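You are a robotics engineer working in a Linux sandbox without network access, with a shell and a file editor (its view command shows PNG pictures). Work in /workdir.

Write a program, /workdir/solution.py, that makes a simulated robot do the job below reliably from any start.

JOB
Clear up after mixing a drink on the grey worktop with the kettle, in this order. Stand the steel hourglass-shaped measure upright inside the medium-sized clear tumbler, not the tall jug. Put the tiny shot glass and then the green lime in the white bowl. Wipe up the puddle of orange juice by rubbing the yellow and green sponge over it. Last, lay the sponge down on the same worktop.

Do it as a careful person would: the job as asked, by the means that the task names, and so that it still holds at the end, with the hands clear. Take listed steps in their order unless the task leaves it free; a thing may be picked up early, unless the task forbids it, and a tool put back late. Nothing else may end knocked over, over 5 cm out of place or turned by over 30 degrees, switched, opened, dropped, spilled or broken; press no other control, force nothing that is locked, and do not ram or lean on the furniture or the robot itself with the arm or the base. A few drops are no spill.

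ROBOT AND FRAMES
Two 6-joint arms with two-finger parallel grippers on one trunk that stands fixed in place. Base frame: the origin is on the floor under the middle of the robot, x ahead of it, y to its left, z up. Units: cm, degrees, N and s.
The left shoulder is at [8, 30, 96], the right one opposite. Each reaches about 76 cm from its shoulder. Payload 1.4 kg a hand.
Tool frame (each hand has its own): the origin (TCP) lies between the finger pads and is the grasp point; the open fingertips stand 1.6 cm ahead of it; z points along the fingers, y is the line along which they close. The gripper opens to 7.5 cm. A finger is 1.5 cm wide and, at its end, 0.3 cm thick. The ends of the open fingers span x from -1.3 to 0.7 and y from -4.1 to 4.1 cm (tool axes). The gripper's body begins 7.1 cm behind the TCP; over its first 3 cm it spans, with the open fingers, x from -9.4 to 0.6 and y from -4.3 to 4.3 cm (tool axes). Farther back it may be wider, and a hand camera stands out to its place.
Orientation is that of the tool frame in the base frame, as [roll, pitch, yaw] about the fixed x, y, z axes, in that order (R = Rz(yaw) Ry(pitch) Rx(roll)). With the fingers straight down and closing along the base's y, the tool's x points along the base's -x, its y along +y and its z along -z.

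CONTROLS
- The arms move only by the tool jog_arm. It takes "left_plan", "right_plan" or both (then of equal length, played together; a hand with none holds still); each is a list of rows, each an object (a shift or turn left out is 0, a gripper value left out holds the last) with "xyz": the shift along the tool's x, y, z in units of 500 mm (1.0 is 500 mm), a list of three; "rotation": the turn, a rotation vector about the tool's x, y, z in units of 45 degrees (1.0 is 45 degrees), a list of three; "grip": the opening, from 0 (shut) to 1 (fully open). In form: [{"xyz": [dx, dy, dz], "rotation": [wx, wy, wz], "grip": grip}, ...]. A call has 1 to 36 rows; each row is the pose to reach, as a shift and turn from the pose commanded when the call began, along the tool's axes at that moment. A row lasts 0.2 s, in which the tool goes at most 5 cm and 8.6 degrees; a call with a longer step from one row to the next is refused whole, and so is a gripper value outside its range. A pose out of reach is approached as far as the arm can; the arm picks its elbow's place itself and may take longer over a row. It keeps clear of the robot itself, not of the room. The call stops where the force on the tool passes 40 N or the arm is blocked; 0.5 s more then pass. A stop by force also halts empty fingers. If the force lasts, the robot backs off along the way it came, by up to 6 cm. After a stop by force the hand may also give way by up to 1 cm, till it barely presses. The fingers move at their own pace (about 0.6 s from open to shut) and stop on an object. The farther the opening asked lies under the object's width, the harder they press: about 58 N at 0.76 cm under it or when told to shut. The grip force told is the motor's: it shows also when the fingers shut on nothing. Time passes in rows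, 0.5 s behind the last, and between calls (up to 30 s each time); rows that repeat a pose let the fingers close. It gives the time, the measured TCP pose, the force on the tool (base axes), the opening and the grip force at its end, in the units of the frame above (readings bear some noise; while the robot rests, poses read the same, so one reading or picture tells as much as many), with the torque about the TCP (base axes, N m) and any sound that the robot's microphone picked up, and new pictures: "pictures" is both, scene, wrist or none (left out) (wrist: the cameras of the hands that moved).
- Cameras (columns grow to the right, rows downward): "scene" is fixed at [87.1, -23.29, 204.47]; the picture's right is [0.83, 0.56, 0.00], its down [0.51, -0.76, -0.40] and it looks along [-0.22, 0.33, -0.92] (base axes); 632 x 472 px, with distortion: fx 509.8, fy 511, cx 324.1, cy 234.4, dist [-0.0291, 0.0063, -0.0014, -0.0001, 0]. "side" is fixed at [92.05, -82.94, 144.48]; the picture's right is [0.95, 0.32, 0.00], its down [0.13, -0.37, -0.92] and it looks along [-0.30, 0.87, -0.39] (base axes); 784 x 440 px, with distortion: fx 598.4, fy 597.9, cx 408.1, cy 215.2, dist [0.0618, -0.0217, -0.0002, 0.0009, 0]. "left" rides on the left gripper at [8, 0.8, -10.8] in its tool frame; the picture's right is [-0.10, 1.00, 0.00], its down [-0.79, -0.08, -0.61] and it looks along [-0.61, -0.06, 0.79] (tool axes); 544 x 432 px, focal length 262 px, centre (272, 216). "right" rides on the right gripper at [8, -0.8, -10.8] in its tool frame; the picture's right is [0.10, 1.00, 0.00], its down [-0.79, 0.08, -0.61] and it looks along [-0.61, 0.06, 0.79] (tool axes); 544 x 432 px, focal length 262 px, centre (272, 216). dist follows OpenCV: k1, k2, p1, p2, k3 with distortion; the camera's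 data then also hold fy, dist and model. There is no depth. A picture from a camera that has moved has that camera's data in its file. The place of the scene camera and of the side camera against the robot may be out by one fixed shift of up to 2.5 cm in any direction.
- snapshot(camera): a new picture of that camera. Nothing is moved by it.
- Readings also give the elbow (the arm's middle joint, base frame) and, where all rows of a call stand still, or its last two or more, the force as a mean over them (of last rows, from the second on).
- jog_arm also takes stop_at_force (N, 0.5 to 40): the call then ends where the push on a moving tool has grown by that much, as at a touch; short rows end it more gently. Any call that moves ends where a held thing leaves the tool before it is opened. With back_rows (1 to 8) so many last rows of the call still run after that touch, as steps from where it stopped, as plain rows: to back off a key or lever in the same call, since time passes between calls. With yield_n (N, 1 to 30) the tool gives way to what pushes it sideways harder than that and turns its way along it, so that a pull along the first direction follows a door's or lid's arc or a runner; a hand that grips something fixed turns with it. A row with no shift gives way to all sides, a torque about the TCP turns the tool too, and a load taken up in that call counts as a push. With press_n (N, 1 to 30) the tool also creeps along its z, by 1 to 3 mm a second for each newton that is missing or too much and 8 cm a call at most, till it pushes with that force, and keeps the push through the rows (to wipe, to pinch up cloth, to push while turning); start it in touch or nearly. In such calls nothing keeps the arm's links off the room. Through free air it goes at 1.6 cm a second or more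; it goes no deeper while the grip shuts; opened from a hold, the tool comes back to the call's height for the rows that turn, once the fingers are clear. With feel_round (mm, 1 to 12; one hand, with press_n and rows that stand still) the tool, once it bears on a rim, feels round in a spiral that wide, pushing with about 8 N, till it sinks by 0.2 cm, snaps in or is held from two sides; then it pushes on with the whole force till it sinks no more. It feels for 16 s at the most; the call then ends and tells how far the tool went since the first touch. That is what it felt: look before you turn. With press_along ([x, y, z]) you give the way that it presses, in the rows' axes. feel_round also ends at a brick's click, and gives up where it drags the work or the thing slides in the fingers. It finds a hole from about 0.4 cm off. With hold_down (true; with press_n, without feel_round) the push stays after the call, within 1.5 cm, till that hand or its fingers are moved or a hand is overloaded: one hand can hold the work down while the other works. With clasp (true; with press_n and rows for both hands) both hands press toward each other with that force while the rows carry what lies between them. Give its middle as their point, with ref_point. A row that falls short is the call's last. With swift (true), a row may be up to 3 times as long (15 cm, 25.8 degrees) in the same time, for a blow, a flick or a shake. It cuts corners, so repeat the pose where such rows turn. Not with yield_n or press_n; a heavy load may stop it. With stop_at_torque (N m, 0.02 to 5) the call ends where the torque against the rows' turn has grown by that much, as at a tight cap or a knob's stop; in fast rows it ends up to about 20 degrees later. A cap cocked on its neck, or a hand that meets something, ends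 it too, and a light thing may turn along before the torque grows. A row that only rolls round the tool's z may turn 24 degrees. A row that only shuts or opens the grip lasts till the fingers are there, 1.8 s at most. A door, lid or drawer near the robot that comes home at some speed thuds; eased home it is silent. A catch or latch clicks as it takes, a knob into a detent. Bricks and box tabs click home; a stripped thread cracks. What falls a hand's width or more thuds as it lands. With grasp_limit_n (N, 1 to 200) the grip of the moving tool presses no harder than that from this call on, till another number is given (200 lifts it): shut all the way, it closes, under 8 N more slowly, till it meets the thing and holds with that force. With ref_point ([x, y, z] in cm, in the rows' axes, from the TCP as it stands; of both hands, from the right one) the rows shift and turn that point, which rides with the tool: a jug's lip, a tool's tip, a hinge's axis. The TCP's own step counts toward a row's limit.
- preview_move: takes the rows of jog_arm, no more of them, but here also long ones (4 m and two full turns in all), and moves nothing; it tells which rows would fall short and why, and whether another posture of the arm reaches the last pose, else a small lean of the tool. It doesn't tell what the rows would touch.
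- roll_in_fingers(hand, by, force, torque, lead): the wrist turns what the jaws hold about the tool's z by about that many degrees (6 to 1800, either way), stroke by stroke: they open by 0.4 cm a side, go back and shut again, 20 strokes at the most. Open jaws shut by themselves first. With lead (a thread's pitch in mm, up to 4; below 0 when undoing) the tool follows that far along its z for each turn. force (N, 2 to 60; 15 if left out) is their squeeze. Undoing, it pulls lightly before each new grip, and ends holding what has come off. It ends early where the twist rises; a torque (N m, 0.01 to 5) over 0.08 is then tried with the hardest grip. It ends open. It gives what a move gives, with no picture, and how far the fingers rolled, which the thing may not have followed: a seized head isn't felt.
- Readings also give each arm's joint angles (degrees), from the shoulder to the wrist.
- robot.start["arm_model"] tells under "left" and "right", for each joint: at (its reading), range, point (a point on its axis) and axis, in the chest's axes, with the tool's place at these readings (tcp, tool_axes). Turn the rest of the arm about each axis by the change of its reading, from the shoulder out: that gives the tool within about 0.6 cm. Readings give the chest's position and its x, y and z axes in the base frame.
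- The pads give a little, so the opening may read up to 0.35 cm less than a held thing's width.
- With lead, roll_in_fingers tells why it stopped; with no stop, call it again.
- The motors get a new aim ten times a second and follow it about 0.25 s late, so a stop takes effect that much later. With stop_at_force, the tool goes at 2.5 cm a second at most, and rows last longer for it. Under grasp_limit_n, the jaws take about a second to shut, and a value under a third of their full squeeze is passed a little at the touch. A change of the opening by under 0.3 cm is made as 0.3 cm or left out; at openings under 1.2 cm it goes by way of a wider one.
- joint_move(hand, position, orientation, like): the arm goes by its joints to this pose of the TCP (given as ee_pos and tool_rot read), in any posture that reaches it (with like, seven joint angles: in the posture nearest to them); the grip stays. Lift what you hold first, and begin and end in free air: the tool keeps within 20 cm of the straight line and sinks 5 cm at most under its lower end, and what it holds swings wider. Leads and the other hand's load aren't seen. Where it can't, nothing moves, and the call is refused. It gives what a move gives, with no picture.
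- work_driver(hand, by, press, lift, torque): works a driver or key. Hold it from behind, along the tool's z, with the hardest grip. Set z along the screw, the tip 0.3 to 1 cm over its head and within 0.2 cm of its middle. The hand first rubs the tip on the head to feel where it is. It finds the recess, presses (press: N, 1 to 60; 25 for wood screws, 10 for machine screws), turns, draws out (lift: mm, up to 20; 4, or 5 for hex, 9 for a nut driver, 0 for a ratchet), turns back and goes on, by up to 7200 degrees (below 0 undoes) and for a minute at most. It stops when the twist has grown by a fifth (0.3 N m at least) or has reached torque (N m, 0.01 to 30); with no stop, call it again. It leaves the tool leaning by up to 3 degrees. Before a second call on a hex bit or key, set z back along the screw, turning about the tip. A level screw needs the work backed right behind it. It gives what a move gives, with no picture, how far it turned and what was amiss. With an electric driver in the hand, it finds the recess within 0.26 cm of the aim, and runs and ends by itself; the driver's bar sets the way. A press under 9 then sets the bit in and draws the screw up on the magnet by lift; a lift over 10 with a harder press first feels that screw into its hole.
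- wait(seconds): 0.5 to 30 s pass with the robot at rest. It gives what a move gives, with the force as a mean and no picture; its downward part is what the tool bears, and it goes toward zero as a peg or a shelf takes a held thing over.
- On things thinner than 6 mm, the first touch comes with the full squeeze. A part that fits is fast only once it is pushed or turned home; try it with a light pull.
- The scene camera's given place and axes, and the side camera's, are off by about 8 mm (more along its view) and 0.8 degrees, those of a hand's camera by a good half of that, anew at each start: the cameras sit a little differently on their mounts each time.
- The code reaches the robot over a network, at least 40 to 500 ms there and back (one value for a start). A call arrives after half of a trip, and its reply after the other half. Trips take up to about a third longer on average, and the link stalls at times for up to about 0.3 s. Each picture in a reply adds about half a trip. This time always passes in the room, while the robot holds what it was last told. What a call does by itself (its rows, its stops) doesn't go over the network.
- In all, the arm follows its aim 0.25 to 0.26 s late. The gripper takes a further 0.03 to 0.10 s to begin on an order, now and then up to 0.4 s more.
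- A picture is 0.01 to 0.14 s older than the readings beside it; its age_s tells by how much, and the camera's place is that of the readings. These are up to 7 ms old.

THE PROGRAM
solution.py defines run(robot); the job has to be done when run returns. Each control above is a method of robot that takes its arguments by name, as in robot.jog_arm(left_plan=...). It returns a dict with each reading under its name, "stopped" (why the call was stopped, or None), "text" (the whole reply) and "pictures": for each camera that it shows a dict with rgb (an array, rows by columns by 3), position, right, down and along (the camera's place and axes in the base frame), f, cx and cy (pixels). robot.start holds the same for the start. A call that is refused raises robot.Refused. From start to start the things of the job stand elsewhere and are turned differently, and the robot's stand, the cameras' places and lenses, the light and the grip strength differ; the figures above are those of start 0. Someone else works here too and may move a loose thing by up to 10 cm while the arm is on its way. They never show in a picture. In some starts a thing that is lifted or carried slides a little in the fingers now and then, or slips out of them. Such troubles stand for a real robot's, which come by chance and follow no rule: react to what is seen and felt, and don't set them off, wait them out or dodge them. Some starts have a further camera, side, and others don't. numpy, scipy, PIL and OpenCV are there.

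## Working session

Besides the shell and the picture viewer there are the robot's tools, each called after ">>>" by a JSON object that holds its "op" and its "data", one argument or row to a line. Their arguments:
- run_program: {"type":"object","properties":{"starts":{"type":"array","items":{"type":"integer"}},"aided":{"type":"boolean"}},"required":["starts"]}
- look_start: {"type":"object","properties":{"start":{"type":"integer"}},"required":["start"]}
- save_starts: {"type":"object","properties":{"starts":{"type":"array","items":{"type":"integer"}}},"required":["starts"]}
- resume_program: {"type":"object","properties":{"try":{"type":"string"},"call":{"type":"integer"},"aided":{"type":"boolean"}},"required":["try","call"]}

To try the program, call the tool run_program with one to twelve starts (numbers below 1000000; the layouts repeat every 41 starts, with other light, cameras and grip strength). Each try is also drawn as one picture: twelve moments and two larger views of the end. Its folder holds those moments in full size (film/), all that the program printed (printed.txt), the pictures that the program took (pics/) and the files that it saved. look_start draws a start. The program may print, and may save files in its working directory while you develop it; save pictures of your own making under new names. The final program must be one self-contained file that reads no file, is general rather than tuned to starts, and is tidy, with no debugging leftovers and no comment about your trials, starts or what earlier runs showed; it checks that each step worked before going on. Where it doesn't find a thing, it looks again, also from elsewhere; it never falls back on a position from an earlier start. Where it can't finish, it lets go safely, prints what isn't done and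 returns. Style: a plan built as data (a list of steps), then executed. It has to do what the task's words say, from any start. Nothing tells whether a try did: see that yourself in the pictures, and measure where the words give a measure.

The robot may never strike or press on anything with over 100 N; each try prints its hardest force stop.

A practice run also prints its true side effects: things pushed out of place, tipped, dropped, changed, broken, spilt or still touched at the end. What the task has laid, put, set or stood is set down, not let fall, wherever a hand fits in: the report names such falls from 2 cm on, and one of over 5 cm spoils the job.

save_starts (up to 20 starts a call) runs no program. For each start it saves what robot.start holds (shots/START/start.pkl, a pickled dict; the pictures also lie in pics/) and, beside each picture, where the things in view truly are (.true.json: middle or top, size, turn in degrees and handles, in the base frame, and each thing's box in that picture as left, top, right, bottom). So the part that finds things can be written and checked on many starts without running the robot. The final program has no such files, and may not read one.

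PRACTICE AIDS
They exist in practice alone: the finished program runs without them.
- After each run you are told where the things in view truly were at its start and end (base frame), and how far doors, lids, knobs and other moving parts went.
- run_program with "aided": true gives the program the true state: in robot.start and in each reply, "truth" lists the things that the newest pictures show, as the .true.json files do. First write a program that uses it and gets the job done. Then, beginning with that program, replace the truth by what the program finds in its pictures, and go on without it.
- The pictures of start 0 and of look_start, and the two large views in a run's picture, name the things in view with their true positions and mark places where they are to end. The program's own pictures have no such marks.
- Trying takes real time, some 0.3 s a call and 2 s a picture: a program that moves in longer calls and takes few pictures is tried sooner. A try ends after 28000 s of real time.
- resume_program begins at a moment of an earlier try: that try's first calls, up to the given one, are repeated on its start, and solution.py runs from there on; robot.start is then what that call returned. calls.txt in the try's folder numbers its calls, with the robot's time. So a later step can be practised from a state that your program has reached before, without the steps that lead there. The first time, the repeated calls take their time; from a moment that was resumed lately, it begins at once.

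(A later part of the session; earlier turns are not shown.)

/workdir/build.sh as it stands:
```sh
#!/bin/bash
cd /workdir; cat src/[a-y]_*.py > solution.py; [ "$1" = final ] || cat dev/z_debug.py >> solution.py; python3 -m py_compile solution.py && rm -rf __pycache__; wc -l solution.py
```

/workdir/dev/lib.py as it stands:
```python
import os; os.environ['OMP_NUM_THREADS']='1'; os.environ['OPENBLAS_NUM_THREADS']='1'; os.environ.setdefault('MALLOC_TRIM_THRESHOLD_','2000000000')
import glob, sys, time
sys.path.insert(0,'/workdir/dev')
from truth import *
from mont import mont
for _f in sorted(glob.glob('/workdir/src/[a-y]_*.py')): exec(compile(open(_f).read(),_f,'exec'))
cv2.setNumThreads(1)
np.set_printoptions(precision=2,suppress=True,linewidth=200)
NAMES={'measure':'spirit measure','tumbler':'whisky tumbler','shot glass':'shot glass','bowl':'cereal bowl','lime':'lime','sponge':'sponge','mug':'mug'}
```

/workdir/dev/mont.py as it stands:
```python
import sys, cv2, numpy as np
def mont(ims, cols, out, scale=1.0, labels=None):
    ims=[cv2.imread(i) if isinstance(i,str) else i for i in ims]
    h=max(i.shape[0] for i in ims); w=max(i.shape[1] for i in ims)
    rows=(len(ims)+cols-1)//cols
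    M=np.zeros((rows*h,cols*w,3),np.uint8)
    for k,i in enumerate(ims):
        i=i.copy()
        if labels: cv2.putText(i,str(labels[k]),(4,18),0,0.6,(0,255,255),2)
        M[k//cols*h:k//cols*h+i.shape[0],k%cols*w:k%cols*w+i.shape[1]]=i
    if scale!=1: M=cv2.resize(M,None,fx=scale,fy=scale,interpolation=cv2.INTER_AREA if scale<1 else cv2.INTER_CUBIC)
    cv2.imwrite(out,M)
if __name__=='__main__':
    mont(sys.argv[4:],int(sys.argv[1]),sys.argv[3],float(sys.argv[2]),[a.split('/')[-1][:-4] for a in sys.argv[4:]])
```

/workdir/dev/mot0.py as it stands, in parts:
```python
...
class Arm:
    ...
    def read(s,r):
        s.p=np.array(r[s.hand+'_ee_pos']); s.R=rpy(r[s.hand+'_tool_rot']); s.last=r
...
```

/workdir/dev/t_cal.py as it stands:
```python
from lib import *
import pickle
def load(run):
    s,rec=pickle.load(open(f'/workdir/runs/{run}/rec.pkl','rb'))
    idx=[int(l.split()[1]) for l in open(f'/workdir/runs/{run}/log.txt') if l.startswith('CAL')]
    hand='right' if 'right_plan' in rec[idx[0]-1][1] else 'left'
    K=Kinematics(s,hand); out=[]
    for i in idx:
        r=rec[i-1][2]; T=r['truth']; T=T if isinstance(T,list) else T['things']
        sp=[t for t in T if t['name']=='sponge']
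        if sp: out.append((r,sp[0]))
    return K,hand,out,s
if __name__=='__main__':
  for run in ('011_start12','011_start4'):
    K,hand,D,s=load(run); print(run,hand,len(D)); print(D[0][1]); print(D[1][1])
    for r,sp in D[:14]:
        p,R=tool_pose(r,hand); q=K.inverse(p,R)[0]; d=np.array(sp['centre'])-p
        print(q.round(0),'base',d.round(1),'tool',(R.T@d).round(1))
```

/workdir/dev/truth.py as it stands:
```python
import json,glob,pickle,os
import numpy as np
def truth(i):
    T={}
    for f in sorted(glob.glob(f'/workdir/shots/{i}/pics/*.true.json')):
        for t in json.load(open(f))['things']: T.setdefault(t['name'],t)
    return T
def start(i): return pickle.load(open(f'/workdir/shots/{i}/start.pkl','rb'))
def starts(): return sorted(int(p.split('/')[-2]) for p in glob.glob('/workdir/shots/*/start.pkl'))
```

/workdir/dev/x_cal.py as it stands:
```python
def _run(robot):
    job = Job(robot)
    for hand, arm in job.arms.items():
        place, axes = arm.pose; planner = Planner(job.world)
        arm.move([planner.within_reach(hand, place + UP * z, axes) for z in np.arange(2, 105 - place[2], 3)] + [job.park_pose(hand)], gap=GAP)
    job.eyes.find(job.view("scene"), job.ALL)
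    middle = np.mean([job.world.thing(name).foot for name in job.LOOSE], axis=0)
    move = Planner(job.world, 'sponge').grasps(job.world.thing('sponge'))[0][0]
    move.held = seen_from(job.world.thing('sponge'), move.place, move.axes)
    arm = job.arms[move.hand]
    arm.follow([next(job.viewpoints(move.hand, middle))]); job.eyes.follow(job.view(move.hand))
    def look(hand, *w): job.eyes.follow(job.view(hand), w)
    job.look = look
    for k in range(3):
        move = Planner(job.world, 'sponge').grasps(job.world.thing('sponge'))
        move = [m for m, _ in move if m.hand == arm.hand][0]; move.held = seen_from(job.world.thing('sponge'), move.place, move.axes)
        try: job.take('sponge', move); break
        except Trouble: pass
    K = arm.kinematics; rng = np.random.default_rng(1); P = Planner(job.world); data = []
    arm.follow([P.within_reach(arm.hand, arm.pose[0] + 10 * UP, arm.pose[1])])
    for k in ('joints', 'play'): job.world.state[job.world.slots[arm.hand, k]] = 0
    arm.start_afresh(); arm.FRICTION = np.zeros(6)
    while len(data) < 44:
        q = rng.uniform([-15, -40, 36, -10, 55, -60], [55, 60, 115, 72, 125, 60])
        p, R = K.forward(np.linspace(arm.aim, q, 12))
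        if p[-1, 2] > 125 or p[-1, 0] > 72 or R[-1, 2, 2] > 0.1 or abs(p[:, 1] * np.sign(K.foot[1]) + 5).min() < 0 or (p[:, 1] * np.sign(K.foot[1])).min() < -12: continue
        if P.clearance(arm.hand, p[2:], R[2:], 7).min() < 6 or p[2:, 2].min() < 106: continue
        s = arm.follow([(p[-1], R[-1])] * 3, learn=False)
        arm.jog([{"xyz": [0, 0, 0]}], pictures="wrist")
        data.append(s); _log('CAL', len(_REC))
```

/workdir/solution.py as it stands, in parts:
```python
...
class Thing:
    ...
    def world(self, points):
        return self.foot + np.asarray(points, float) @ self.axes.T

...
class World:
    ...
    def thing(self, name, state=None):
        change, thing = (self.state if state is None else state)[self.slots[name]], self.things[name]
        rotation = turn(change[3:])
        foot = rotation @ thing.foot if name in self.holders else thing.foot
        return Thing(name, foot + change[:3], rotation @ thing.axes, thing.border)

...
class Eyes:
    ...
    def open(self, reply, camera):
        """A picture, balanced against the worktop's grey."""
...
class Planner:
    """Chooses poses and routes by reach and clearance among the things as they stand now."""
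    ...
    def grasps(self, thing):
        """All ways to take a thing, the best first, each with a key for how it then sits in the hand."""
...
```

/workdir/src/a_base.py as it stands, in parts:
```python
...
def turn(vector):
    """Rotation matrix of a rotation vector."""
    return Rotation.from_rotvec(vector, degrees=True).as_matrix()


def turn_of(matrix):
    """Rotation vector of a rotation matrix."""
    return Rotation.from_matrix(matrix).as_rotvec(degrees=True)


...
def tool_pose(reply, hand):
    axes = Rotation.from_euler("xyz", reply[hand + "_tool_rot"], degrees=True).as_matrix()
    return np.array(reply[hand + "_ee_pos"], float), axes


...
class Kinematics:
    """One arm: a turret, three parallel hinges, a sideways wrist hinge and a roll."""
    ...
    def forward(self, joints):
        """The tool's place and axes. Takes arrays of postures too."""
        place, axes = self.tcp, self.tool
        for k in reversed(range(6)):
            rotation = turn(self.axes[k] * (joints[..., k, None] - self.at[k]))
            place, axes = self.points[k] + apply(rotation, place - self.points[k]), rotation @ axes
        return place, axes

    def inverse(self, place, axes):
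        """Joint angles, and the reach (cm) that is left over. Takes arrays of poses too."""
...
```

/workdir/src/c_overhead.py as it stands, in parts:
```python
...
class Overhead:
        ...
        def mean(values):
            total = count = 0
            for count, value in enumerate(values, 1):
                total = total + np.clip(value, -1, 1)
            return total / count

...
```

```bash
cd /workdir/dev && cat > t_cal3.py <<'E'
from t_cal import *
from scipy.optimize import least_squares
for run in ('011_start12','011_start4'):
    K,hand,D,s=load(run)
    Q=np.array([K.inverse(*tool_pose(r,hand))[0] for r,_ in D]); C=np.array([sp['centre'] for _,sp in D]); P,R=K.forward(Q)
    # gravity torques ~ height derivative of points
    def dz(k,pt):
        e=np.zeros(6); e[k]=.01; p,r=K.forward(Q+e); return -((p+r@pt)-(P+R@pt))[:,2]/.01*57.3
    com=np.array([-4.4,0,-9.]); G=np.stack([dz(k,com) for k in range(6)],1); G[:,5]=dz(5,np.array([4,0,-9.]))
    way=np.sign(np.diff(Q,axis=0,prepend=Q[:1]))
    def fit(name,cols,verbose=False):
        def f(x):
            dq=x[3:9]+sum((np.eye(6)[k]*col[:,None]*w for (k,col),w in zip(cols,x[12:])),0*Q)
            p,r=K.forward(Q+dq); return p+r@x[:3]+x[9:12]-C
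        r=least_squares(lambda x:np.r_[f(x).ravel(),x[3:]*.01],np.r_[0,0,1,np.zeros(9+len(cols))]); e=f(r.x); x=r.x
        print(f' {name:10s} rms {e.std():.3f} max {abs(e).max():.2f} c',x[:3].round(1),'dq',x[3:9].round(1),'shift',x[9:12].round(1),x[12:].round(2))
        return x,e
    print(run,hand)
    x,e=fit('base',[])
    q0=K.at; p0=K.forward(q0)[0]; print('   error at the start pose',K.forward(q0+x[3:9])[0]+x[9:12]-p0)
    fit('flex',[(k,G[:,k]/(30 if k<3 else 10)) for k in (1,2,3,4,5)])
    fit('sign g',[(k,np.tanh(G[:,k]/2)) for k in (3,4,5)])
    fit('way',[(k,way[:,k]) for k in range(6)])
    fit('gain',[(k,(Q[:,k]-Q[:,k].mean())/30) for k in range(6)])
    print(np.round(np.linalg.norm(e,axis=1),1))
E
python3 t_cal3.py
```

```text
011_start12 right
 base       rms 0.147 max 0.62 c [ 0.3 -0.1  1. ] dq [-0.3  0.5 -0.5 10.6 -2.7 -0. ] shift [ 4.1 -0.4 -1.2] []
   error at the start pose [-0.11 -0.52 -0.11]
 flex       rms 0.145 max 0.58 c [ 0.4 -0.1  0.9] dq [-0.3  0.7 -1.  10.6 -2.8 -0. ] shift [ 4.1 -0.4 -1.3] [-0.09  0.24 -0.14 -1.69  1.3 ]
 sign g     rms 0.145 max 0.60 c [ 0.4 -0.1  1. ] dq [-0.3  0.5 -0.5  5.3 -2.7 -0. ] shift [ 4.1 -0.4 -1.3] [ 5.05 -0.37  0.39]
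 way        rms 0.111 max 0.48 c [ 0.3 -0.1  1.1] dq [-0.3  0.9 -0.9 10.6 -2.8  0. ] shift [ 3.8 -0.5 -1.2] [-0.23 -0.13 -0.01 -0.06  0.06  0.12]
 gain       rms 0.128 max 0.45 c [ 0.4 -0.1  1.4] dq [-0.3  1.1 -1.7 10.9 -2.8  0. ] shift [ 3.6 -0.6 -1.2] [-0.5  -0.16 -0.06 -0.46 -0.49 -0.73]
[0.2 0.1 0.2 0.7 0.4 0.1 0.2 0.1 0.2 0.1 0.2 0.  0.2 0.2 0.3 0.1 0.1 0.1 0.1 0.2 0.3 0.2 0.1 0.1 0.3 0.2 0.2 0.2 0.2 0.3 0.1 0.3 0.2 0.4 0.4 0.3 0.3 0.3 0.2 0.4 0.2 0.2 0.2 0.3]
011_start4 left
 base       rms 0.079 max 0.26 c [0.1 0.2 1. ] dq [-0.5  0.1 -0.2 -0.6 -1.5 -0. ] shift [-0.5 -0.1 -0.1] []
   error at the start pose [-0.13  0.   -0.14]
 flex       rms 0.076 max 0.24 c [0.2 0.2 1. ] dq [-0.5 -0.5 -0.1 -0.9 -1.5  0. ] shift [-0.5 -0.1 -0.1] [ 0.24  0.16 -0.1   0.11  2.29]
 sign g     rms 0.078 max 0.25 c [0.2 0.2 1. ] dq [-0.5  0.1 -0.2 -0.5 -1.5  0. ] shift [-0.5 -0.1 -0. ] [-0.16  0.06  0.54]
 way        rms 0.065 max 0.22 c [0.1 0.2 1. ] dq [-0.5  0.2 -0.4 -0.6 -1.4  0. ] shift [-0.6 -0.1 -0.1] [-0.1   0.    0.05 -0.02 -0.15 -0.05]
 gain       rms 0.073 max 0.23 c [0.2 0.2 1.2] dq [-0.5 -0.3 -0.2 -0.5 -1.5 -0. ] shift [-0.5 -0.1 -0. ] [ 0.    0.14  0.01 -0.26 -0.54 -0.72]
[0.2 0.  0.2 0.1 0.2 0.1 0.1 0.  0.1 0.1 0.1 0.2 0.2 0.1 0.1 0.1 0.1 0.1 0.2 0.2 0.  0.1 0.2 0.1 0.1 0.1 0.1 0.  0.2 0.1 0.1 0.1 0.2 0.1 0.3 0.1 0.1 0.1 0.1 0.1 0.2 0.2 0.2 0. ]
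```

```bash
cd /workdir/dev && cat > t_cal4.py <<'E'
from t_cal import *
from scipy.optimize import least_squares
def jac(K,Q):
    p,R=K.forward(Q); J=[]
    for k in range(6):
        e=np.zeros(6); e[k]=.01; p2,R2=K.forward(Q+e); J.append(np.c_[p2-p,turn_of(R2@R.transpose(0,2,1))]/.01)
    return np.stack(J,-1)
K,hand,D,s=load('011_start12')
Q=np.array([K.inverse(*tool_pose(r,hand))[0] for r,_ in D]); C=np.array([sp['centre'] for _,sp in D])
way=np.sign(np.diff(Q,axis=0,prepend=Q[:1]))
def models(x,Q):
    dq,sh=x[3:9],x[9:12]
    yield 'exact',K.forward(Q+dq),sh
    for nm,q in (('lin at read',Q),('lin at q+d',Q+dq)):
        yield nm,K.forward(Q+dq+np.linalg.solve(jac(K,q),np.tile(np.r_[sh,0,0,0],(len(Q),1))[...,None])[...,0]),0
for i in range(3):
    def f(x,Q=Q,C=C):
        nm,(p,r),sh=list(models(x,Q))[i]; return p+r@x[:3]+sh-C
    r=least_squares(lambda x:np.r_[f(x).ravel(),x[3:]*.01],np.r_[0,0,1,0,0,0,10,-2,0,4,0,-1.]); e=f(r.x); x=r.x
    print(list(models(x,Q))[i][0],f'rms {e.std():.3f} max {abs(e).max():.2f}',x.round(1))
    k=np.argsort(Q[:,2])[:7]; print(np.c_[Q[k,2],e[k]].round(1).tolist())
    Q2=np.array([[21.4,44.9,32.3,65.7,99.4,19.9],[21.7,42.2,34.1,66.6,99.8,19.9],[24,23.2,69.9,55.3,100.7,21.7],[22,15.3,54.6,79.2,90,0]])
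    x2=x.copy(); x2[:3]=0; print(f(x2,Q2,np.array([[55.4,-13.5,100.1],[54.9,-13.6,101.7],[48.9,-14.5,99.9],[41.9,-17.1,110.5]])).round(1).tolist())
    nm,(p,r),sh=list(models(x,np.r_[Q2,[[22,30.4,33.5,72.8,100,20],[22,38.2,39,69.1,100,20]]]))[i]; print(K.inverse(p+sh,r)[0][:,1:4].round(0).tolist())
E
python3 t_cal4.py
```

```text
exact rms 0.147 max 0.62 [ 0.3 -0.1  1.  -0.3  0.5 -0.5 10.6 -2.7 -0.   4.1 -0.4 -1.2]
[[39.3, 0.0, 0.1, -0.0], [41.7, 0.6, -0.1, 0.4], [48.8, 0.2, 0.1, 0.4], [54.2, 0.1, -0.2, 0.1], [56.6, 0.3, -0.2, 0.1], [57.8, -0.0, -0.1, -0.2], [62.5, 0.1, 0.2, 0.0]]
[[1.9, 0.8, 1.1], [1.3, 0.7, 0.7], [0.1, 0.4, -0.2], [-0.2, 0.1, -0.3]]
[[58.0, 14.0, 82.0], [56.0, 14.0, 84.0], [33.0, 58.0, 68.0], [25.0, 44.0, 91.0], [44.0, 14.0, 89.0], [54.0, 14.0, 89.0]]
lin at read rms 0.115 max 0.32 [ 0.3 -0.2  1.2 -0.1 -0.   0.2 10.3 -2.  -0.   4.2 -0.3 -0.9]
[[39.3, 0.0, -0.0, 0.0], [41.7, 0.1, -0.1, 0.1], [48.8, -0.0, 0.1, 0.3], [54.2, -0.1, -0.1, -0.1], [56.6, -0.1, -0.0, -0.0], [57.8, -0.1, -0.2, -0.1], [62.5, -0.1, 0.2, 0.0]]
[[0.1, 0.2, 0.1], [0.0, 0.2, -0.0], [-0.0, 0.4, -0.2], [-0.3, 0.1, -0.3]]
[[49.0, 30.0, 74.0], [51.0, 24.0, 79.0], [32.0, 59.0, 67.0], [24.0, 46.0, 90.0], [43.0, 16.0, 88.0], [53.0, 16.0, 87.0]]
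lin at q+d rms 0.150 max 0.42 [ 0.4 -0.2  1.2 -0.5  0.5 -0.   9.4 -3.1  0.1  3.7 -0.3 -0.9]
[[39.3, 0.1, 0.1, 0.0], [41.7, 0.2, -0.1, 0.1], [48.8, -0.1, 0.1, 0.3], [54.2, -0.0, -0.1, -0.1], [56.6, -0.1, -0.1, -0.0], [57.8, -0.0, -0.2, -0.2], [62.5, -0.0, 0.1, -0.2]]
[[0.5, 0.4, 0.2], [0.3, 0.4, -0.0], [0.0, 0.4, -0.3], [-0.2, 0.2, -0.3]]
[[51.0, 26.0, 75.0], [52.0, 21.0, 80.0], [32.0, 60.0, 66.0], [24.0, 46.0, 89.0], [43.0, 15.0, 88.0], [52.0, 18.0, 86.0]]
```

```bash
cd /workdir && python3 - <<'E'
s=open('dev/x_cal.py').read()
s=s.replace("'sponge'","'lime'").replace("move = Planner(job.world, 'lime').grasps(job.world.thing('lime'))[0][0]","move = [m for m, _ in Planner(job.world, 'lime').grasps(job.world.thing('lime')) if m.hand == 'left'][0]")
s=s.replace("[-15, -40, 36, -10, 55, -60], [55, 60, 115, 72, 125, 60]","[-15, -40, 16, -10, 65, -40], [55, 60, 45 if len(data) % 3 else 115, 65, 115, 40]").replace("< 44","< 36")
s=s.replace("    while len(data)","    job.world.state[job.world.slots[arm.hand, 'joints']] = 0\n    while len(data)")
open('dev/x_cal.py','w').write(s)
E
./build.sh; cat dev/x_cal.py >> solution.py
```

```text
1629 solution.py
```

>>> {"op": "run_program", "data": {
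  "starts": [3],
  "aided": true
}}

```text
start 3: the program ran to its end; ended at 182 s after 86 calls; force stops 0; side effects: lime is still touched; sponge was laid on the spill, not wiped over it; picture: runs/012_start3/film.png
truly, at the start (base frame, cm): spirit measure middle [44.7, 31.0, 95.4], turned 140.0 degrees; tumbler top [50.6, 22.2, 92.5], turned -172.0 degrees; shot glass middle [58.0, 12.9, 94.0], turned -169.0 degrees; cereal bowl middle [60.0, -4.4, 94.4], turned -11.0 degrees; lime middle [39.1, 13.3, 93.4]; sponge middle [39.5, -19.4, 92.6]; left wet bar worktop top [65.8, 18.1, 91.0], turned -90.0 degrees; mug middle [48.0, 43.0, 95.7], turned -160.0 degrees; whisky tumbler middle [50.6, 22.2, 95.4], turned -172.0 degrees; kettle switch middle [61.3, 35.3, 94.8], turned to 0.0 degrees (shut 0.0, open 14.0)
truly, at the end (base frame, cm): spirit measure middle [44.7, 31.0, 95.4], turned 140.0 degrees; tumbler top [50.6, 22.2, 92.5], turned -172.0 degrees; shot glass middle [58.0, 12.9, 94.0], turned -169.0 degrees; cereal bowl middle [60.0, -4.4, 94.4], turned -11.0 degrees; lime middle [62.5, 7.5, 116.2]; sponge middle [39.5, -19.4, 92.6]; left wet bar worktop top [65.8, 18.1, 91.0], turned -90.0 degrees; whisky tumbler middle [50.6, 22.2, 95.4], turned -172.0 degrees; bar spoon middle [75.0, 7.0, 91.4], turned 0.0 degrees; water jug middle [87.4, 0.0, 101.5], turned 0.0 degrees; kettle lid middle [71.1, 40.5, 112.5], turned to -0.0 degrees (shut 0.0, open 82.0); kettle switch middle [61.3, 35.3, 94.8], turned to 0.0 degrees (shut 0.0, open 14.0); kettle middle [71.0, 37.7, 102.4], turned -90.0 degrees; kettle base plug middle [95.8, 23.0, 108.0], turned -90.0 degrees; kettle base cord middle [90.0, 28.8, 94.0]; kettle base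 middle [71.0, 40.8, 92.1], turned -90.0 degrees
truly, parts that move: kettle switch turns from 0 (shut) to 14 (open) degrees: 0 at the start, 0 to 0 on the way, 0 at the end; top wet bar drawer slides from 0 (shut) to 475 (open) mm: 0 at the start, 0 to 0 on the way, 0 at the end; kettle lid turns from 0 (shut) to 82 (open) degrees: -0 at the start, -0 to -0 on the way, -0 at the end; second wet bar drawer slides from 0 (shut) to 475 (open) mm: 0 at the start, 0 to 0 on the way, 0 at the end
```

```bash
cd /workdir; ./build.sh; cd dev && sed -i "s/t\['name'\]=='sponge'/t['name']==name/; s/def load(run):/def load(run,name='sponge'):/" t_cal.py && cat > t_cal5.py <<'E'
from t_cal import *
from scipy.optimize import least_squares
def jac(K,Q):
    p,R=K.forward(Q); J=[]
    for k in range(6):
        e=np.zeros(6); e[k]=.01; p2,R2=K.forward(Q+e); J.append(np.c_[(p2-p)/100,np.radians(turn_of(R2@R.transpose(0,2,1)))]/np.radians(.01))
    return np.stack(J,-1)
for run,name in (('012_start3','lime'),('011_start12','sponge')):
  K,hand,D,s=load(run,name)
  Q=np.array([np.array(r[hand+'_joint angles'])[[0,1,3,4,5,6]] for r,_ in D]); C=np.array([sp['centre'] for _,sp in D]); J=jac(K,Q)
  def model(x,lam):
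    if lam is None: p,r=K.forward(Q+x[3:9]); return p+r@x[:3]+x[9:12]
    e=np.tile(np.r_[x[9:12]/100,0,0,0],(len(Q),1))[...,None]
    dq=np.degrees(J.transpose(0,2,1)@np.linalg.solve(J@J.transpose(0,2,1)+lam**2*np.eye(6),e))[...,0]
    p,r=K.forward(Q+x[3:9]+dq); return p+r@x[:3]
  for lam in (None,0,.003,.01,.02,.03,.05):
    f=lambda x:model(x,lam)-C
    r=least_squares(lambda x:np.r_[f(x).ravel(),x[3:]*.01],np.r_[0,0,0,0,0,0,0,0,0,0,0,0.]); e=f(r.x); x=r.x
    print(lam,f'rms {e.std():.3f} max {abs(e).max():.2f}',x.round(1),'home err',(K.forward(K.at+x[3:9])[0]+x[9:12]-K.tcp).round(1))
    if lam in (None,0,.01) and name=='lime': k=np.argsort(Q[:,2])[:9]; print('   ',np.c_[Q[k,2],e[k][:,[0,2]]].round(1).tolist())
E
python3 t_cal5.py
```

```text
1629 solution.py
None rms 0.574 max 4.38 [-0.2 -0.5 -0.  -0.2  0.   0.3 -3.6  1.9  0.  -1.8 -0.3  0.2] home err [-1.2  1.   0. ]
    [[15.7, -1.5, 4.4], [17.0, 0.0, 0.1], [19.0, 0.5, -2.6], [19.5, 0.1, -1.8], [21.9, 0.5, -0.9], [23.8, -0.1, -0.1], [23.9, 0.0, 0.1], [24.5, -0.1, 0.2], [24.5, 0.3, 0.1]]
0 rms 0.585 max 3.42 [-0.2 -0.6 -0.1 -0.1 -0.5  1.3 -2.9  2.4  0.  -1.2 -0.6  0.7] home err [-1.3  0.4  0.4]
    [[15.7, -2.2, 3.4], [17.0, -0.3, -0.2], [19.0, -0.2, -3.0], [19.5, 0.0, -1.7], [21.9, 0.7, -0.5], [23.8, 0.0, 0.1], [23.9, 0.2, 0.3], [24.5, 0.1, 0.4], [24.5, 0.3, -0.0]]
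0.003 rms 0.595 max 3.92 [-0.3 -0.6 -0.2 -0.1 -0.5  1.2 -3.   2.3 -0.  -1.2 -0.5  0.6] home err [-1.2  0.4  0.4]
0.01 rms 0.586 max 4.34 [-0.3 -0.5 -0.  -0.4 -0.1  2.2 -3.2  2.3  0.1 -1.7 -0.7  1.7] home err [-2.3 -0.1  0.9]
    [[15.7, -1.2, 4.3], [17.0, 0.1, 0.2], [19.0, 0.6, -2.7], [19.5, 0.1, -1.6], [21.9, 0.4, -0.7], [23.8, -0.1, -0.1], [23.9, 0.1, 0.2], [24.5, -0.1, 0.3], [24.5, 0.5, -0.0]]
0.02 rms 0.583 max 4.41 [-0.3 -0.4 -0.  -0.4  0.1  1.8 -3.3  2.1 -0.  -1.8 -0.6  1.5] home err [-2.1  0.1  0.8]
0.03 rms 0.582 max 4.40 [-0.2 -0.4 -0.1 -0.4  0.1  1.9 -3.5  2.1  0.  -1.8 -0.7  1.5] home err [-2.1  0.1  0.7]
0.05 rms 0.583 max 4.39 [-0.2 -0.4 -0.2 -0.5  0.3  2.3 -4.1  1.8  0.  -1.9 -0.7  1.7] home err [-2.2 -0.   0.7]
None rms 0.147 max 0.61 [ 0.3 -0.1  1.  -0.3  0.5 -0.5 10.7 -2.7 -0.   4.1 -0.4 -1.2] home err [-0.1 -0.5 -0.1]
0 rms 0.117 max 0.32 [ 0.3 -0.2  1.2 -0.1 -0.   0.2 10.3 -2.  -0.   4.2 -0.3 -0.9] home err [-0.2 -0.5  0.1]
0.003 rms 0.117 max 0.32 [ 0.3 -0.2  1.2 -0.1 -0.   0.2 10.3 -2.  -0.   4.2 -0.3 -0.9] home err [-0.2 -0.5  0.1]
0.01 rms 0.116 max 0.33 [ 0.3 -0.2  1.2 -0.1 -0.   0.2 10.3 -2.   0.   4.2 -0.3 -0.9] home err [-0.1 -0.5  0.1]
0.02 rms 0.116 max 0.35 [ 0.3 -0.1  1.2 -0.  -0.1  0.2 10.3 -1.9 -0.   4.3 -0.3 -0.9] home err [-0.1 -0.6  0.1]
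0.03 rms 0.121 max 0.37 [ 0.3 -0.1  1.1  0.  -0.2  0.2 10.3 -1.7  0.   4.4 -0.3 -1. ] home err [ 0.  -0.6  0.1]
0.05 rms 0.156 max 0.46 [ 0.3 -0.1  1.1  0.2 -0.5 -0.1 10.5 -1.3 -0.   4.7 -0.3 -1.3] home err [ 0.4 -0.7 -0. ]
```

```bash
cd /workdir/dev && sed -i "s/for run,name in (('012_start3','lime'),('011_start12','sponge')):/for run,name in (('012_start3','lime'),):/; s/  Q=np.array(\[np.array(r\[hand/  D=[d for d in D if d[0][hand+'_joint angles'][3]>23]; Q=np.array([np.array(r[hand/" t_cal5.py && python3 t_cal5.py; grep -B1 CAL ../runs/012_start3/log.txt | grep -v 'CAL\|--' | cut -c1-130 | awk 'NR%3==0' | head -12
```

```text
None rms 0.126 max 0.40 [-0.4 -0.1  0.2 -0.4  0.3 -0.8 -3.1 -0.7 -0.  -1.9 -0.1 -0.3] home err [-0.7  1.1 -0.2]
    [[23.8, -0.0, -0.2], [23.9, 0.1, 0.2], [24.5, -0.1, 0.2], [24.5, 0.2, 0.2], [26.5, 0.2, -0.0], [28.1, 0.1, 0.0], [28.6, 0.1, -0.1], [31.4, -0.0, -0.0], [31.8, 0.0, 0.0]]
0 rms 0.150 max 0.45 [-0.5  0.   0.4 -0.4 -0.1  0.6 -2.7 -1.5 -0.  -1.8 -0.   0.7] home err [-1.   0.3  0.3]
    [[23.8, 0.2, -0.1], [23.9, 0.0, 0.0], [24.5, -0.1, 0.2], [24.5, -0.3, -0.3], [26.5, 0.0, -0.3], [28.1, 0.1, -0.0], [28.6, 0.1, -0.1], [31.4, -0.1, -0.0], [31.8, 0.1, 0.3]]
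0.003 rms 0.148 max 0.44 [-0.5  0.   0.4 -0.4 -0.1  0.5 -2.7 -1.5 -0.  -1.8 -0.   0.7] home err [-1.   0.4  0.3]
0.01 rms 0.134 max 0.40 [-0.4  0.   0.4 -0.4 -0.   0.1 -2.9 -1.5  0.  -1.8  0.   0.4] home err [-0.8  0.6  0.1]
    [[23.8, 0.1, -0.1], [23.9, 0.1, 0.1], [24.5, -0.1, 0.2], [24.5, -0.1, -0.1], [26.5, 0.1, -0.2], [28.1, 0.1, -0.1], [28.6, 0.1, -0.1], [31.4, -0.1, -0.1], [31.8, 0.1, 0.2]]
0.02 rms 0.153 max 0.43 [-0.3 -0.2  0.2 -0.4  0.3 -1.  -3.  -0.5 -0.  -1.9 -0.  -0.3] home err [-0.6  1.2 -0.2]
0.03 rms 0.201 max 0.73 [-0.3 -0.3 -0.  -0.5  0.5 -0.3 -2.7  0.5 -0.  -2.  -0.4  0.3] home err [-1.3  0.8  0.1]
0.05 rms 0.220 max 0.73 [-0.3 -0.1 -0.1 -0.7  0.5  1.4 -3.4  0.1 -0.  -2.  -0.6  1.4] home err [-1.9 -0.   0.6]
 19 t43 l to [66.0 0.7 116.9] L81 err [-6.0 -0.0 7.0] mm [-0.6 0.7 -0.3] F [-4.8 2.7 -1.7] gap 4.24 
 25 t55 l to [61.6 31.5 117.9] L59 err [-3.9 2.4 -1.3] mm [-0.6 0.3 -0.0] F [-2.8 -0.3 -2.2] gap 4.24 
 31 t68 l to [66.6 17.6 118.1] L74 err [-4.1 -0.1 2.2] mm [-0.8 0.5 -0.2] F [-2.1 1.1 -2.8] gap 4.24 
 37 t79 l to [69.9 20.3 117.8] L78 err [-3.1 -0.2 3.4] mm [-0.6 0.3 -0.4] F [3.5 -0.2 1.7] gap 4.24 
 43 t91 l to [66.4 -0.3 120.8] L92 err [-3.1 3.4 6.6] mm [0.0 0.3 -0.0] F [-4.9 4.1 -3.9] gap 4.24 
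 49 t104 l to [61.6 1.7 116.4] L70 err [-4.0 0.7 2.8] mm [-0.7 0.5 -0.1] F [-0.4 -0.4 -1.9] gap 4.24 
 55 t116 l to [55.8 20.4 125.0] L66 err [-1.9 3.4 -1.1] mm [-0.3 0.9 -0.3] F [2.1 -0.2 1.0] gap 4.24 
 61 t130 l to [33.0 -11.6 116.6] L51 err [0.4 -0.6 3.8] mm [-0.0 -0.2 -0.0] F [-0.5 1.5 -2.6] gap 4.24 
 67 t143 l to [39.7 -10.4 115.1] L55 err [-3.9 4.7 11.4] mm [-0.5 -0.3 -0.3] F [-0.7 1.5 0.2] gap 4.24 
 73 t155 l to [62.7 2.9 120.5] L79 err [-5.0 5.0 18.5] mm [-1.5 -1.2 0.6] F [-3.2 1.5 -1.7] gap 4.24 
 79 t168 l to [60.9 10.3 117.4] L61 err [-3.5 0.3 -4.9] mm [0.1 1.6 -0.0] F [0.4 -0.2 -1.2] gap 4.24 
 85 t181 l to [62.9 7.3 114.8] L71 err [3.5 2.1 -0.8] mm [-0.3 0.5 0.3] F [6.9 -1.1 2.4] gap 4.24 
```

```bash
cd /workdir/dev && python3 - <<'E'
from lib import *
import pickle
s,rec=pickle.load(open('/workdir/runs/007_start1/rec.pkl','rb'))
K=Kinematics(s,'left'); p,R=tool_pose(s,'left')
for k,(n,a,r) in enumerate(rec):
    if 'left_plan' not in a: continue
    for row in a['left_plan']:
        p2,R2=p+R@np.array(row.get('xyz',[0,0,0]))*50,R@turn(np.array(row.get('rotation',[0,0,0]))*45)
        if k==5: print(K.inverse(p2,R2)[0].round(0),p2.round(1))
    p,R=p2,R2; print(k+1,K.inverse(p,R)[0].round(1))
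E
```

```text
1 [  0.1 -38.5 108.4  61.7  89.7   0.3]
3 [  0.1 -38.5 108.4  61.7  89.7   0.3]
4 [15.2  4.7 69.9 81.1 91.1  0.6]
5 [15.2  4.7 69.9 81.1 91.1  0.6]
[15.  4. 71. 80. 91.  1.] [ 36.9  21.8 110.9]
[17.  8. 66. 84. 96.  7.] [ 37.3  21.4 110.8]
[ 19.  11.  62.  87. 100.  13.] [ 37.7  20.9 110.8]
[ 21.  14.  59.  89. 104.  19.] [ 38.1  20.4 110.7]
[ 23.  17.  55.  92. 108.  25.] [ 38.5  19.9 110.6]
[ 25.  20.  51.  95. 112.  31.] [ 38.9  19.3 110.6]
[ 27.  23.  47.  98. 117.  37.] [ 39.3  18.7 110.5]
[ 29.  26.  43. 101. 121.  43.] [ 39.8  18.1 110.4]
[ 31.  30.  39. 104. 125.  50.] [ 40.3  17.5 110.3]
[ 33.  33.  35. 107. 129.  56.] [ 40.8  16.8 110.3]
[ 35.  36.  31. 109. 133.  62.] [ 41.3  16.1 110.2]
[ 37.  39.  28. 112. 138.  68.] [ 41.8  15.3 110.2]
[ 38.  42.  24. 115. 142.  74.] [ 42.3  14.5 110.2]
[ 40.  45.  20. 118. 146.  80.] [ 42.8  13.6 110.2]
[ 42.  48.  16. 121. 150.  86.] [ 43.2  12.7 110.3]
[ 44.  50.  15. 122. 155.  92.] [ 43.7  11.6 110.4]
[ 44.  50.  15. 122. 155.  92.] [ 43.7  11.6 110.4]
[ 44.  50.  15. 122. 155.  92.] [ 43.7  11.6 110.4]
6 [ 44.3  49.9  15.  122.  154.5  92.4]
```

```bash
cd /workdir && awk '/take lime/{f=1} f' runs/007_start2/log.txt | sed 's/ P\[[^]]*\]//; s/ J\[[^]]*\]//' | cut -c1-150 | head -48; sed -n '/== set_down/,$p' runs/007_start2/log.txt | grep -n 'grip' | head -8
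```

```text
== take lime 
 74 t170 r to [51.3 2.5 99.8] L42 err [-1.5 4.0 1.6] mm [0.2 -0.2 -0.4] F [-5.2 -3.1 -2.4] gap 6.97 
  #42 right mea48 tum45 lim67 
  #43 scene spo73 bow48 wor77 mea55 tum69 sho63 lim70 
 76 t173 r to [51.7 3.5 96.7] L41 err [-1.0 -1.9 -2.2] mm [-0.5 0.4 -0.1] F [0.0 -0.9 1.3] gap 6.97 
 77 t174 r to [51.7 3.5 96.7] L41 err [0.5 0.5 -4.1] mm [-0.3 0.1 -0.1] F [1.0 -0.3 1.7] gap 6.97 
 78 t176 r to [51.7 3.5 96.7] L41 err [-0.1 -0.2 -4.5] mm [-0.4 0.3 -0.1] F [-3.1 -2.7 -1.5] gap 6.97 
 79 t177 r to [51.7 3.5 96.7] L41 err [-0.2 0.1 -2.6] mm [-0.2 0.3 -0.1] F [-2.5 -1.8 -1.5] gap 6.97 
  #44 right mea36 tum0 lim59 
  #45 scene spo73 bow48 wor77 mea53 tum70 sho62 lim67 
 81 t180 r to [52.1 4.4 93.6] L42 err [-0.3 0.3 9.3] mm [0.7 -0.6 0.1] F [1.6 1.0 1.8] gap 6.97 
 82 t181 r to [52.1 4.4 93.6] L41 err [-0.9 -0.3 -0.2] mm [0.1 0.3 -0.0] F [-6.3 -3.3 -1.0] gap 6.97 
 83 grip 25 {'grip': 0.0} gaps 4.98 4.56 0.1 20.3 
 84 t186 r to [51.4 2.4 99.8] L40 err [0.8 -1.2 -6.5] mm [-0.6 0.7 0.1] F [-1.4 0.2 -3.6] gap 4.49 
  #46 right lim39 mea40  held [1.6 0.4 2.0][-36.9 -8.9 -42.9]
  #47 scene spo73 bow48 wor77 mea55 tum69 sho63 
== set_down  
 86 t192 r to [54.6 -17.0 102.9] L41 err [-1.6 -0.5 -2.7] mm [-0.3 0.7 0.0] F [5.0 1.9 2.0] gap 4.49 
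  #48 right lim52 mea46 tum18 sho51 bow59  held [1.5 0.4 2.0][-35.8 -8.9 -43.9]
  #49 scene pud70 wor77 mea57 tum81 sho63 bow57 
 88 t195 r to [54.5 -17.1 102.8] L41 err [-0.8 0.1 5.9] mm [0.4 -0.9 0.2] F [-3.9 -2.1 -2.2] gap 4.49 
 89 t197 r to [54.5 -17.1 102.8] L40 err [1.1 0.6 -0.4] mm [0.1 0.1 -0.0] F [0.2 -0.2 -0.1] gap 4.49 
  #50 right lim53 mea44 tum17 sho44 bow7  held [1.5 0.4 2.0][-34.0 -8.9 -45.3]
  #51 scene pud69 wor76 mea57 tum82 sho63 bow57 
 91 t202 r to [54.6 -17.0 100.4] L37 err [-0.2 -0.3 -3.5] mm [-0.1 0.8 0.2] F [5.6 2.5 1.0] gap 4.49 
 92 t203 r to [54.6 -17.0 100.4] L38 err [0.3 0.0 -2.9] mm [-0.3 0.0 0.0] F [5.5 2.2 0.5] gap 4.49 
 93 t204 r to [54.6 -17.0 100.4] L38 err [-0.0 0.4 -1.1] mm [-0.1 -0.1 -0.2] F [2.7 0.7 -0.6] gap 4.49 
  #52 right lim53 bow74  held [1.4 0.4 2.0][-32.9 -8.9 -46.1]
  #53 scene pud71 wor76 mea57 tum81 sho66 bow67 
 95 t209 r to [55.4 -18.7 97.4] L26 err [3.7 3.6 23.3] mm [1.5 -3.4 0.1] F [-5.6 -0.9 1.6] gap 4.49 
 96 t210 r to [55.4 -18.7 97.4] L25 err [1.8 -2.0 18.0] mm [0.4 -2.3 0.1] F [-7.5 -2.2 3.4] gap 4.49 
 97 t211 r to [55.4 -18.7 97.4] L21 err [6.6 1.3 -20.7] mm [-0.0 0.9 0.3] F [-8.1 -2.3 -1.2] gap 4.49 
 98 t212 r to [55.4 -18.7 97.4] L20 err [-2.7 -0.8 -15.4] mm [-0.4 2.4 0.1] F [1.0 1.1 -2.2] gap 4.49 
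 99 t214 r to [55.4 -18.7 96.2] L22 err [-3.6 -0.0 -0.7] mm [-0.2 0.7 0.1] F [12.0 3.9 2.8] gap 4.49 
100 grip  {'grip': 0.74} gaps 4.98 5.52 0.0 0.9 
101 t218 r to [53.9 -18.7 103.0] L27 err [-6.8 -3.4 -0.1] mm [-0.7 1.1 -0.7] F [4.3 1.7 1.1] gap 5.5 
  #54 right pud61 lim42 bow15 wor74 mea35 tum64 sho30 
  #55 scene pud74 lim52 bow16 wor76 mea57 tum80 sho14 
  #56 scene FIND ['shot glass', 'bowl'] -> bow[44.3 -12.8 91.0] 
== survey
103 t224 r to [27.6 -30.0 111.5] L48 err [-2.5 1.8 0.8] mm [0.3 -0.3 0.2] F [0.9 -0.4 2.5] gap 5.5 
  #57 scene pud74 wor76 lim64 spo73 bow40 mea58 tum82 sho75 
  #58 scene FIND ['bowl'] -> bow[44.3 -13.0 91.0] 
== recover
== survey
  #59 scene pud74 wor76 lim65 spo73 bow39 mea58 tum82 sho75 
  #60 scene FIND ['bowl'] -> bow[44.2 -13.7 91.0] 
== take lime 
17: 34 grip  {'grip': 0.6666666666666666} gaps 4.98 7.5 0.1 0.1 
47: 52 grip 35 {'grip': 0.0} gaps 4.98 4.58 0.1 32.3 
69: 69 grip  {'grip': 0.72} gaps 4.98 5.38 0.0 0.0 
89: 83 grip 25 {'grip': 0.0} gaps 4.98 4.56 0.1 20.3 
111:100 grip  {'grip': 0.74} gaps 4.98 5.52 0.0 0.9 
```

```bash
cd /workdir && python3 dev/mont.py 3 0.9 v/m.png runs/007_start2/ov/001_scene.jpg runs/007_start2/ov/041_scene.jpg runs/007_start2/ov/057_scene.jpg runs/007_start2/ov/050_right.jpg runs/007_start2/ov/052_right.jpg runs/007_start2/ov/054_right.jpg; grep -o '#[0-9]* scene.*' runs/007_start2/log.txt | grep -o '#[0-9]*\|bow[0-9]\+' | tr '\n' ' '
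```

```text
#1 #7 bow46 #9 bow46 #11 bow45 #13 bow45 #15 bow46 #17 bow45 #19 bow47 #20 bow47 #21 #23 bow46 #24 bow49 #25 #27 bow47 #29 bow48 #31 bow50 #33 bow48 #35 bow51 #37 bow68 #39 bow39 #40 bow43 #41 #43 bow48 #45 bow48 #47 bow48 #49 bow57 #51 bow57 #53 bow67 #55 bow16 #56 #57 bow40 #58 #59 bow39 #60 #62 bow40 #63 bow42 #64 #66 bow43 #67 bow39 #68 #70 bow47 #71 bow39 #72 #74 bow46 
```

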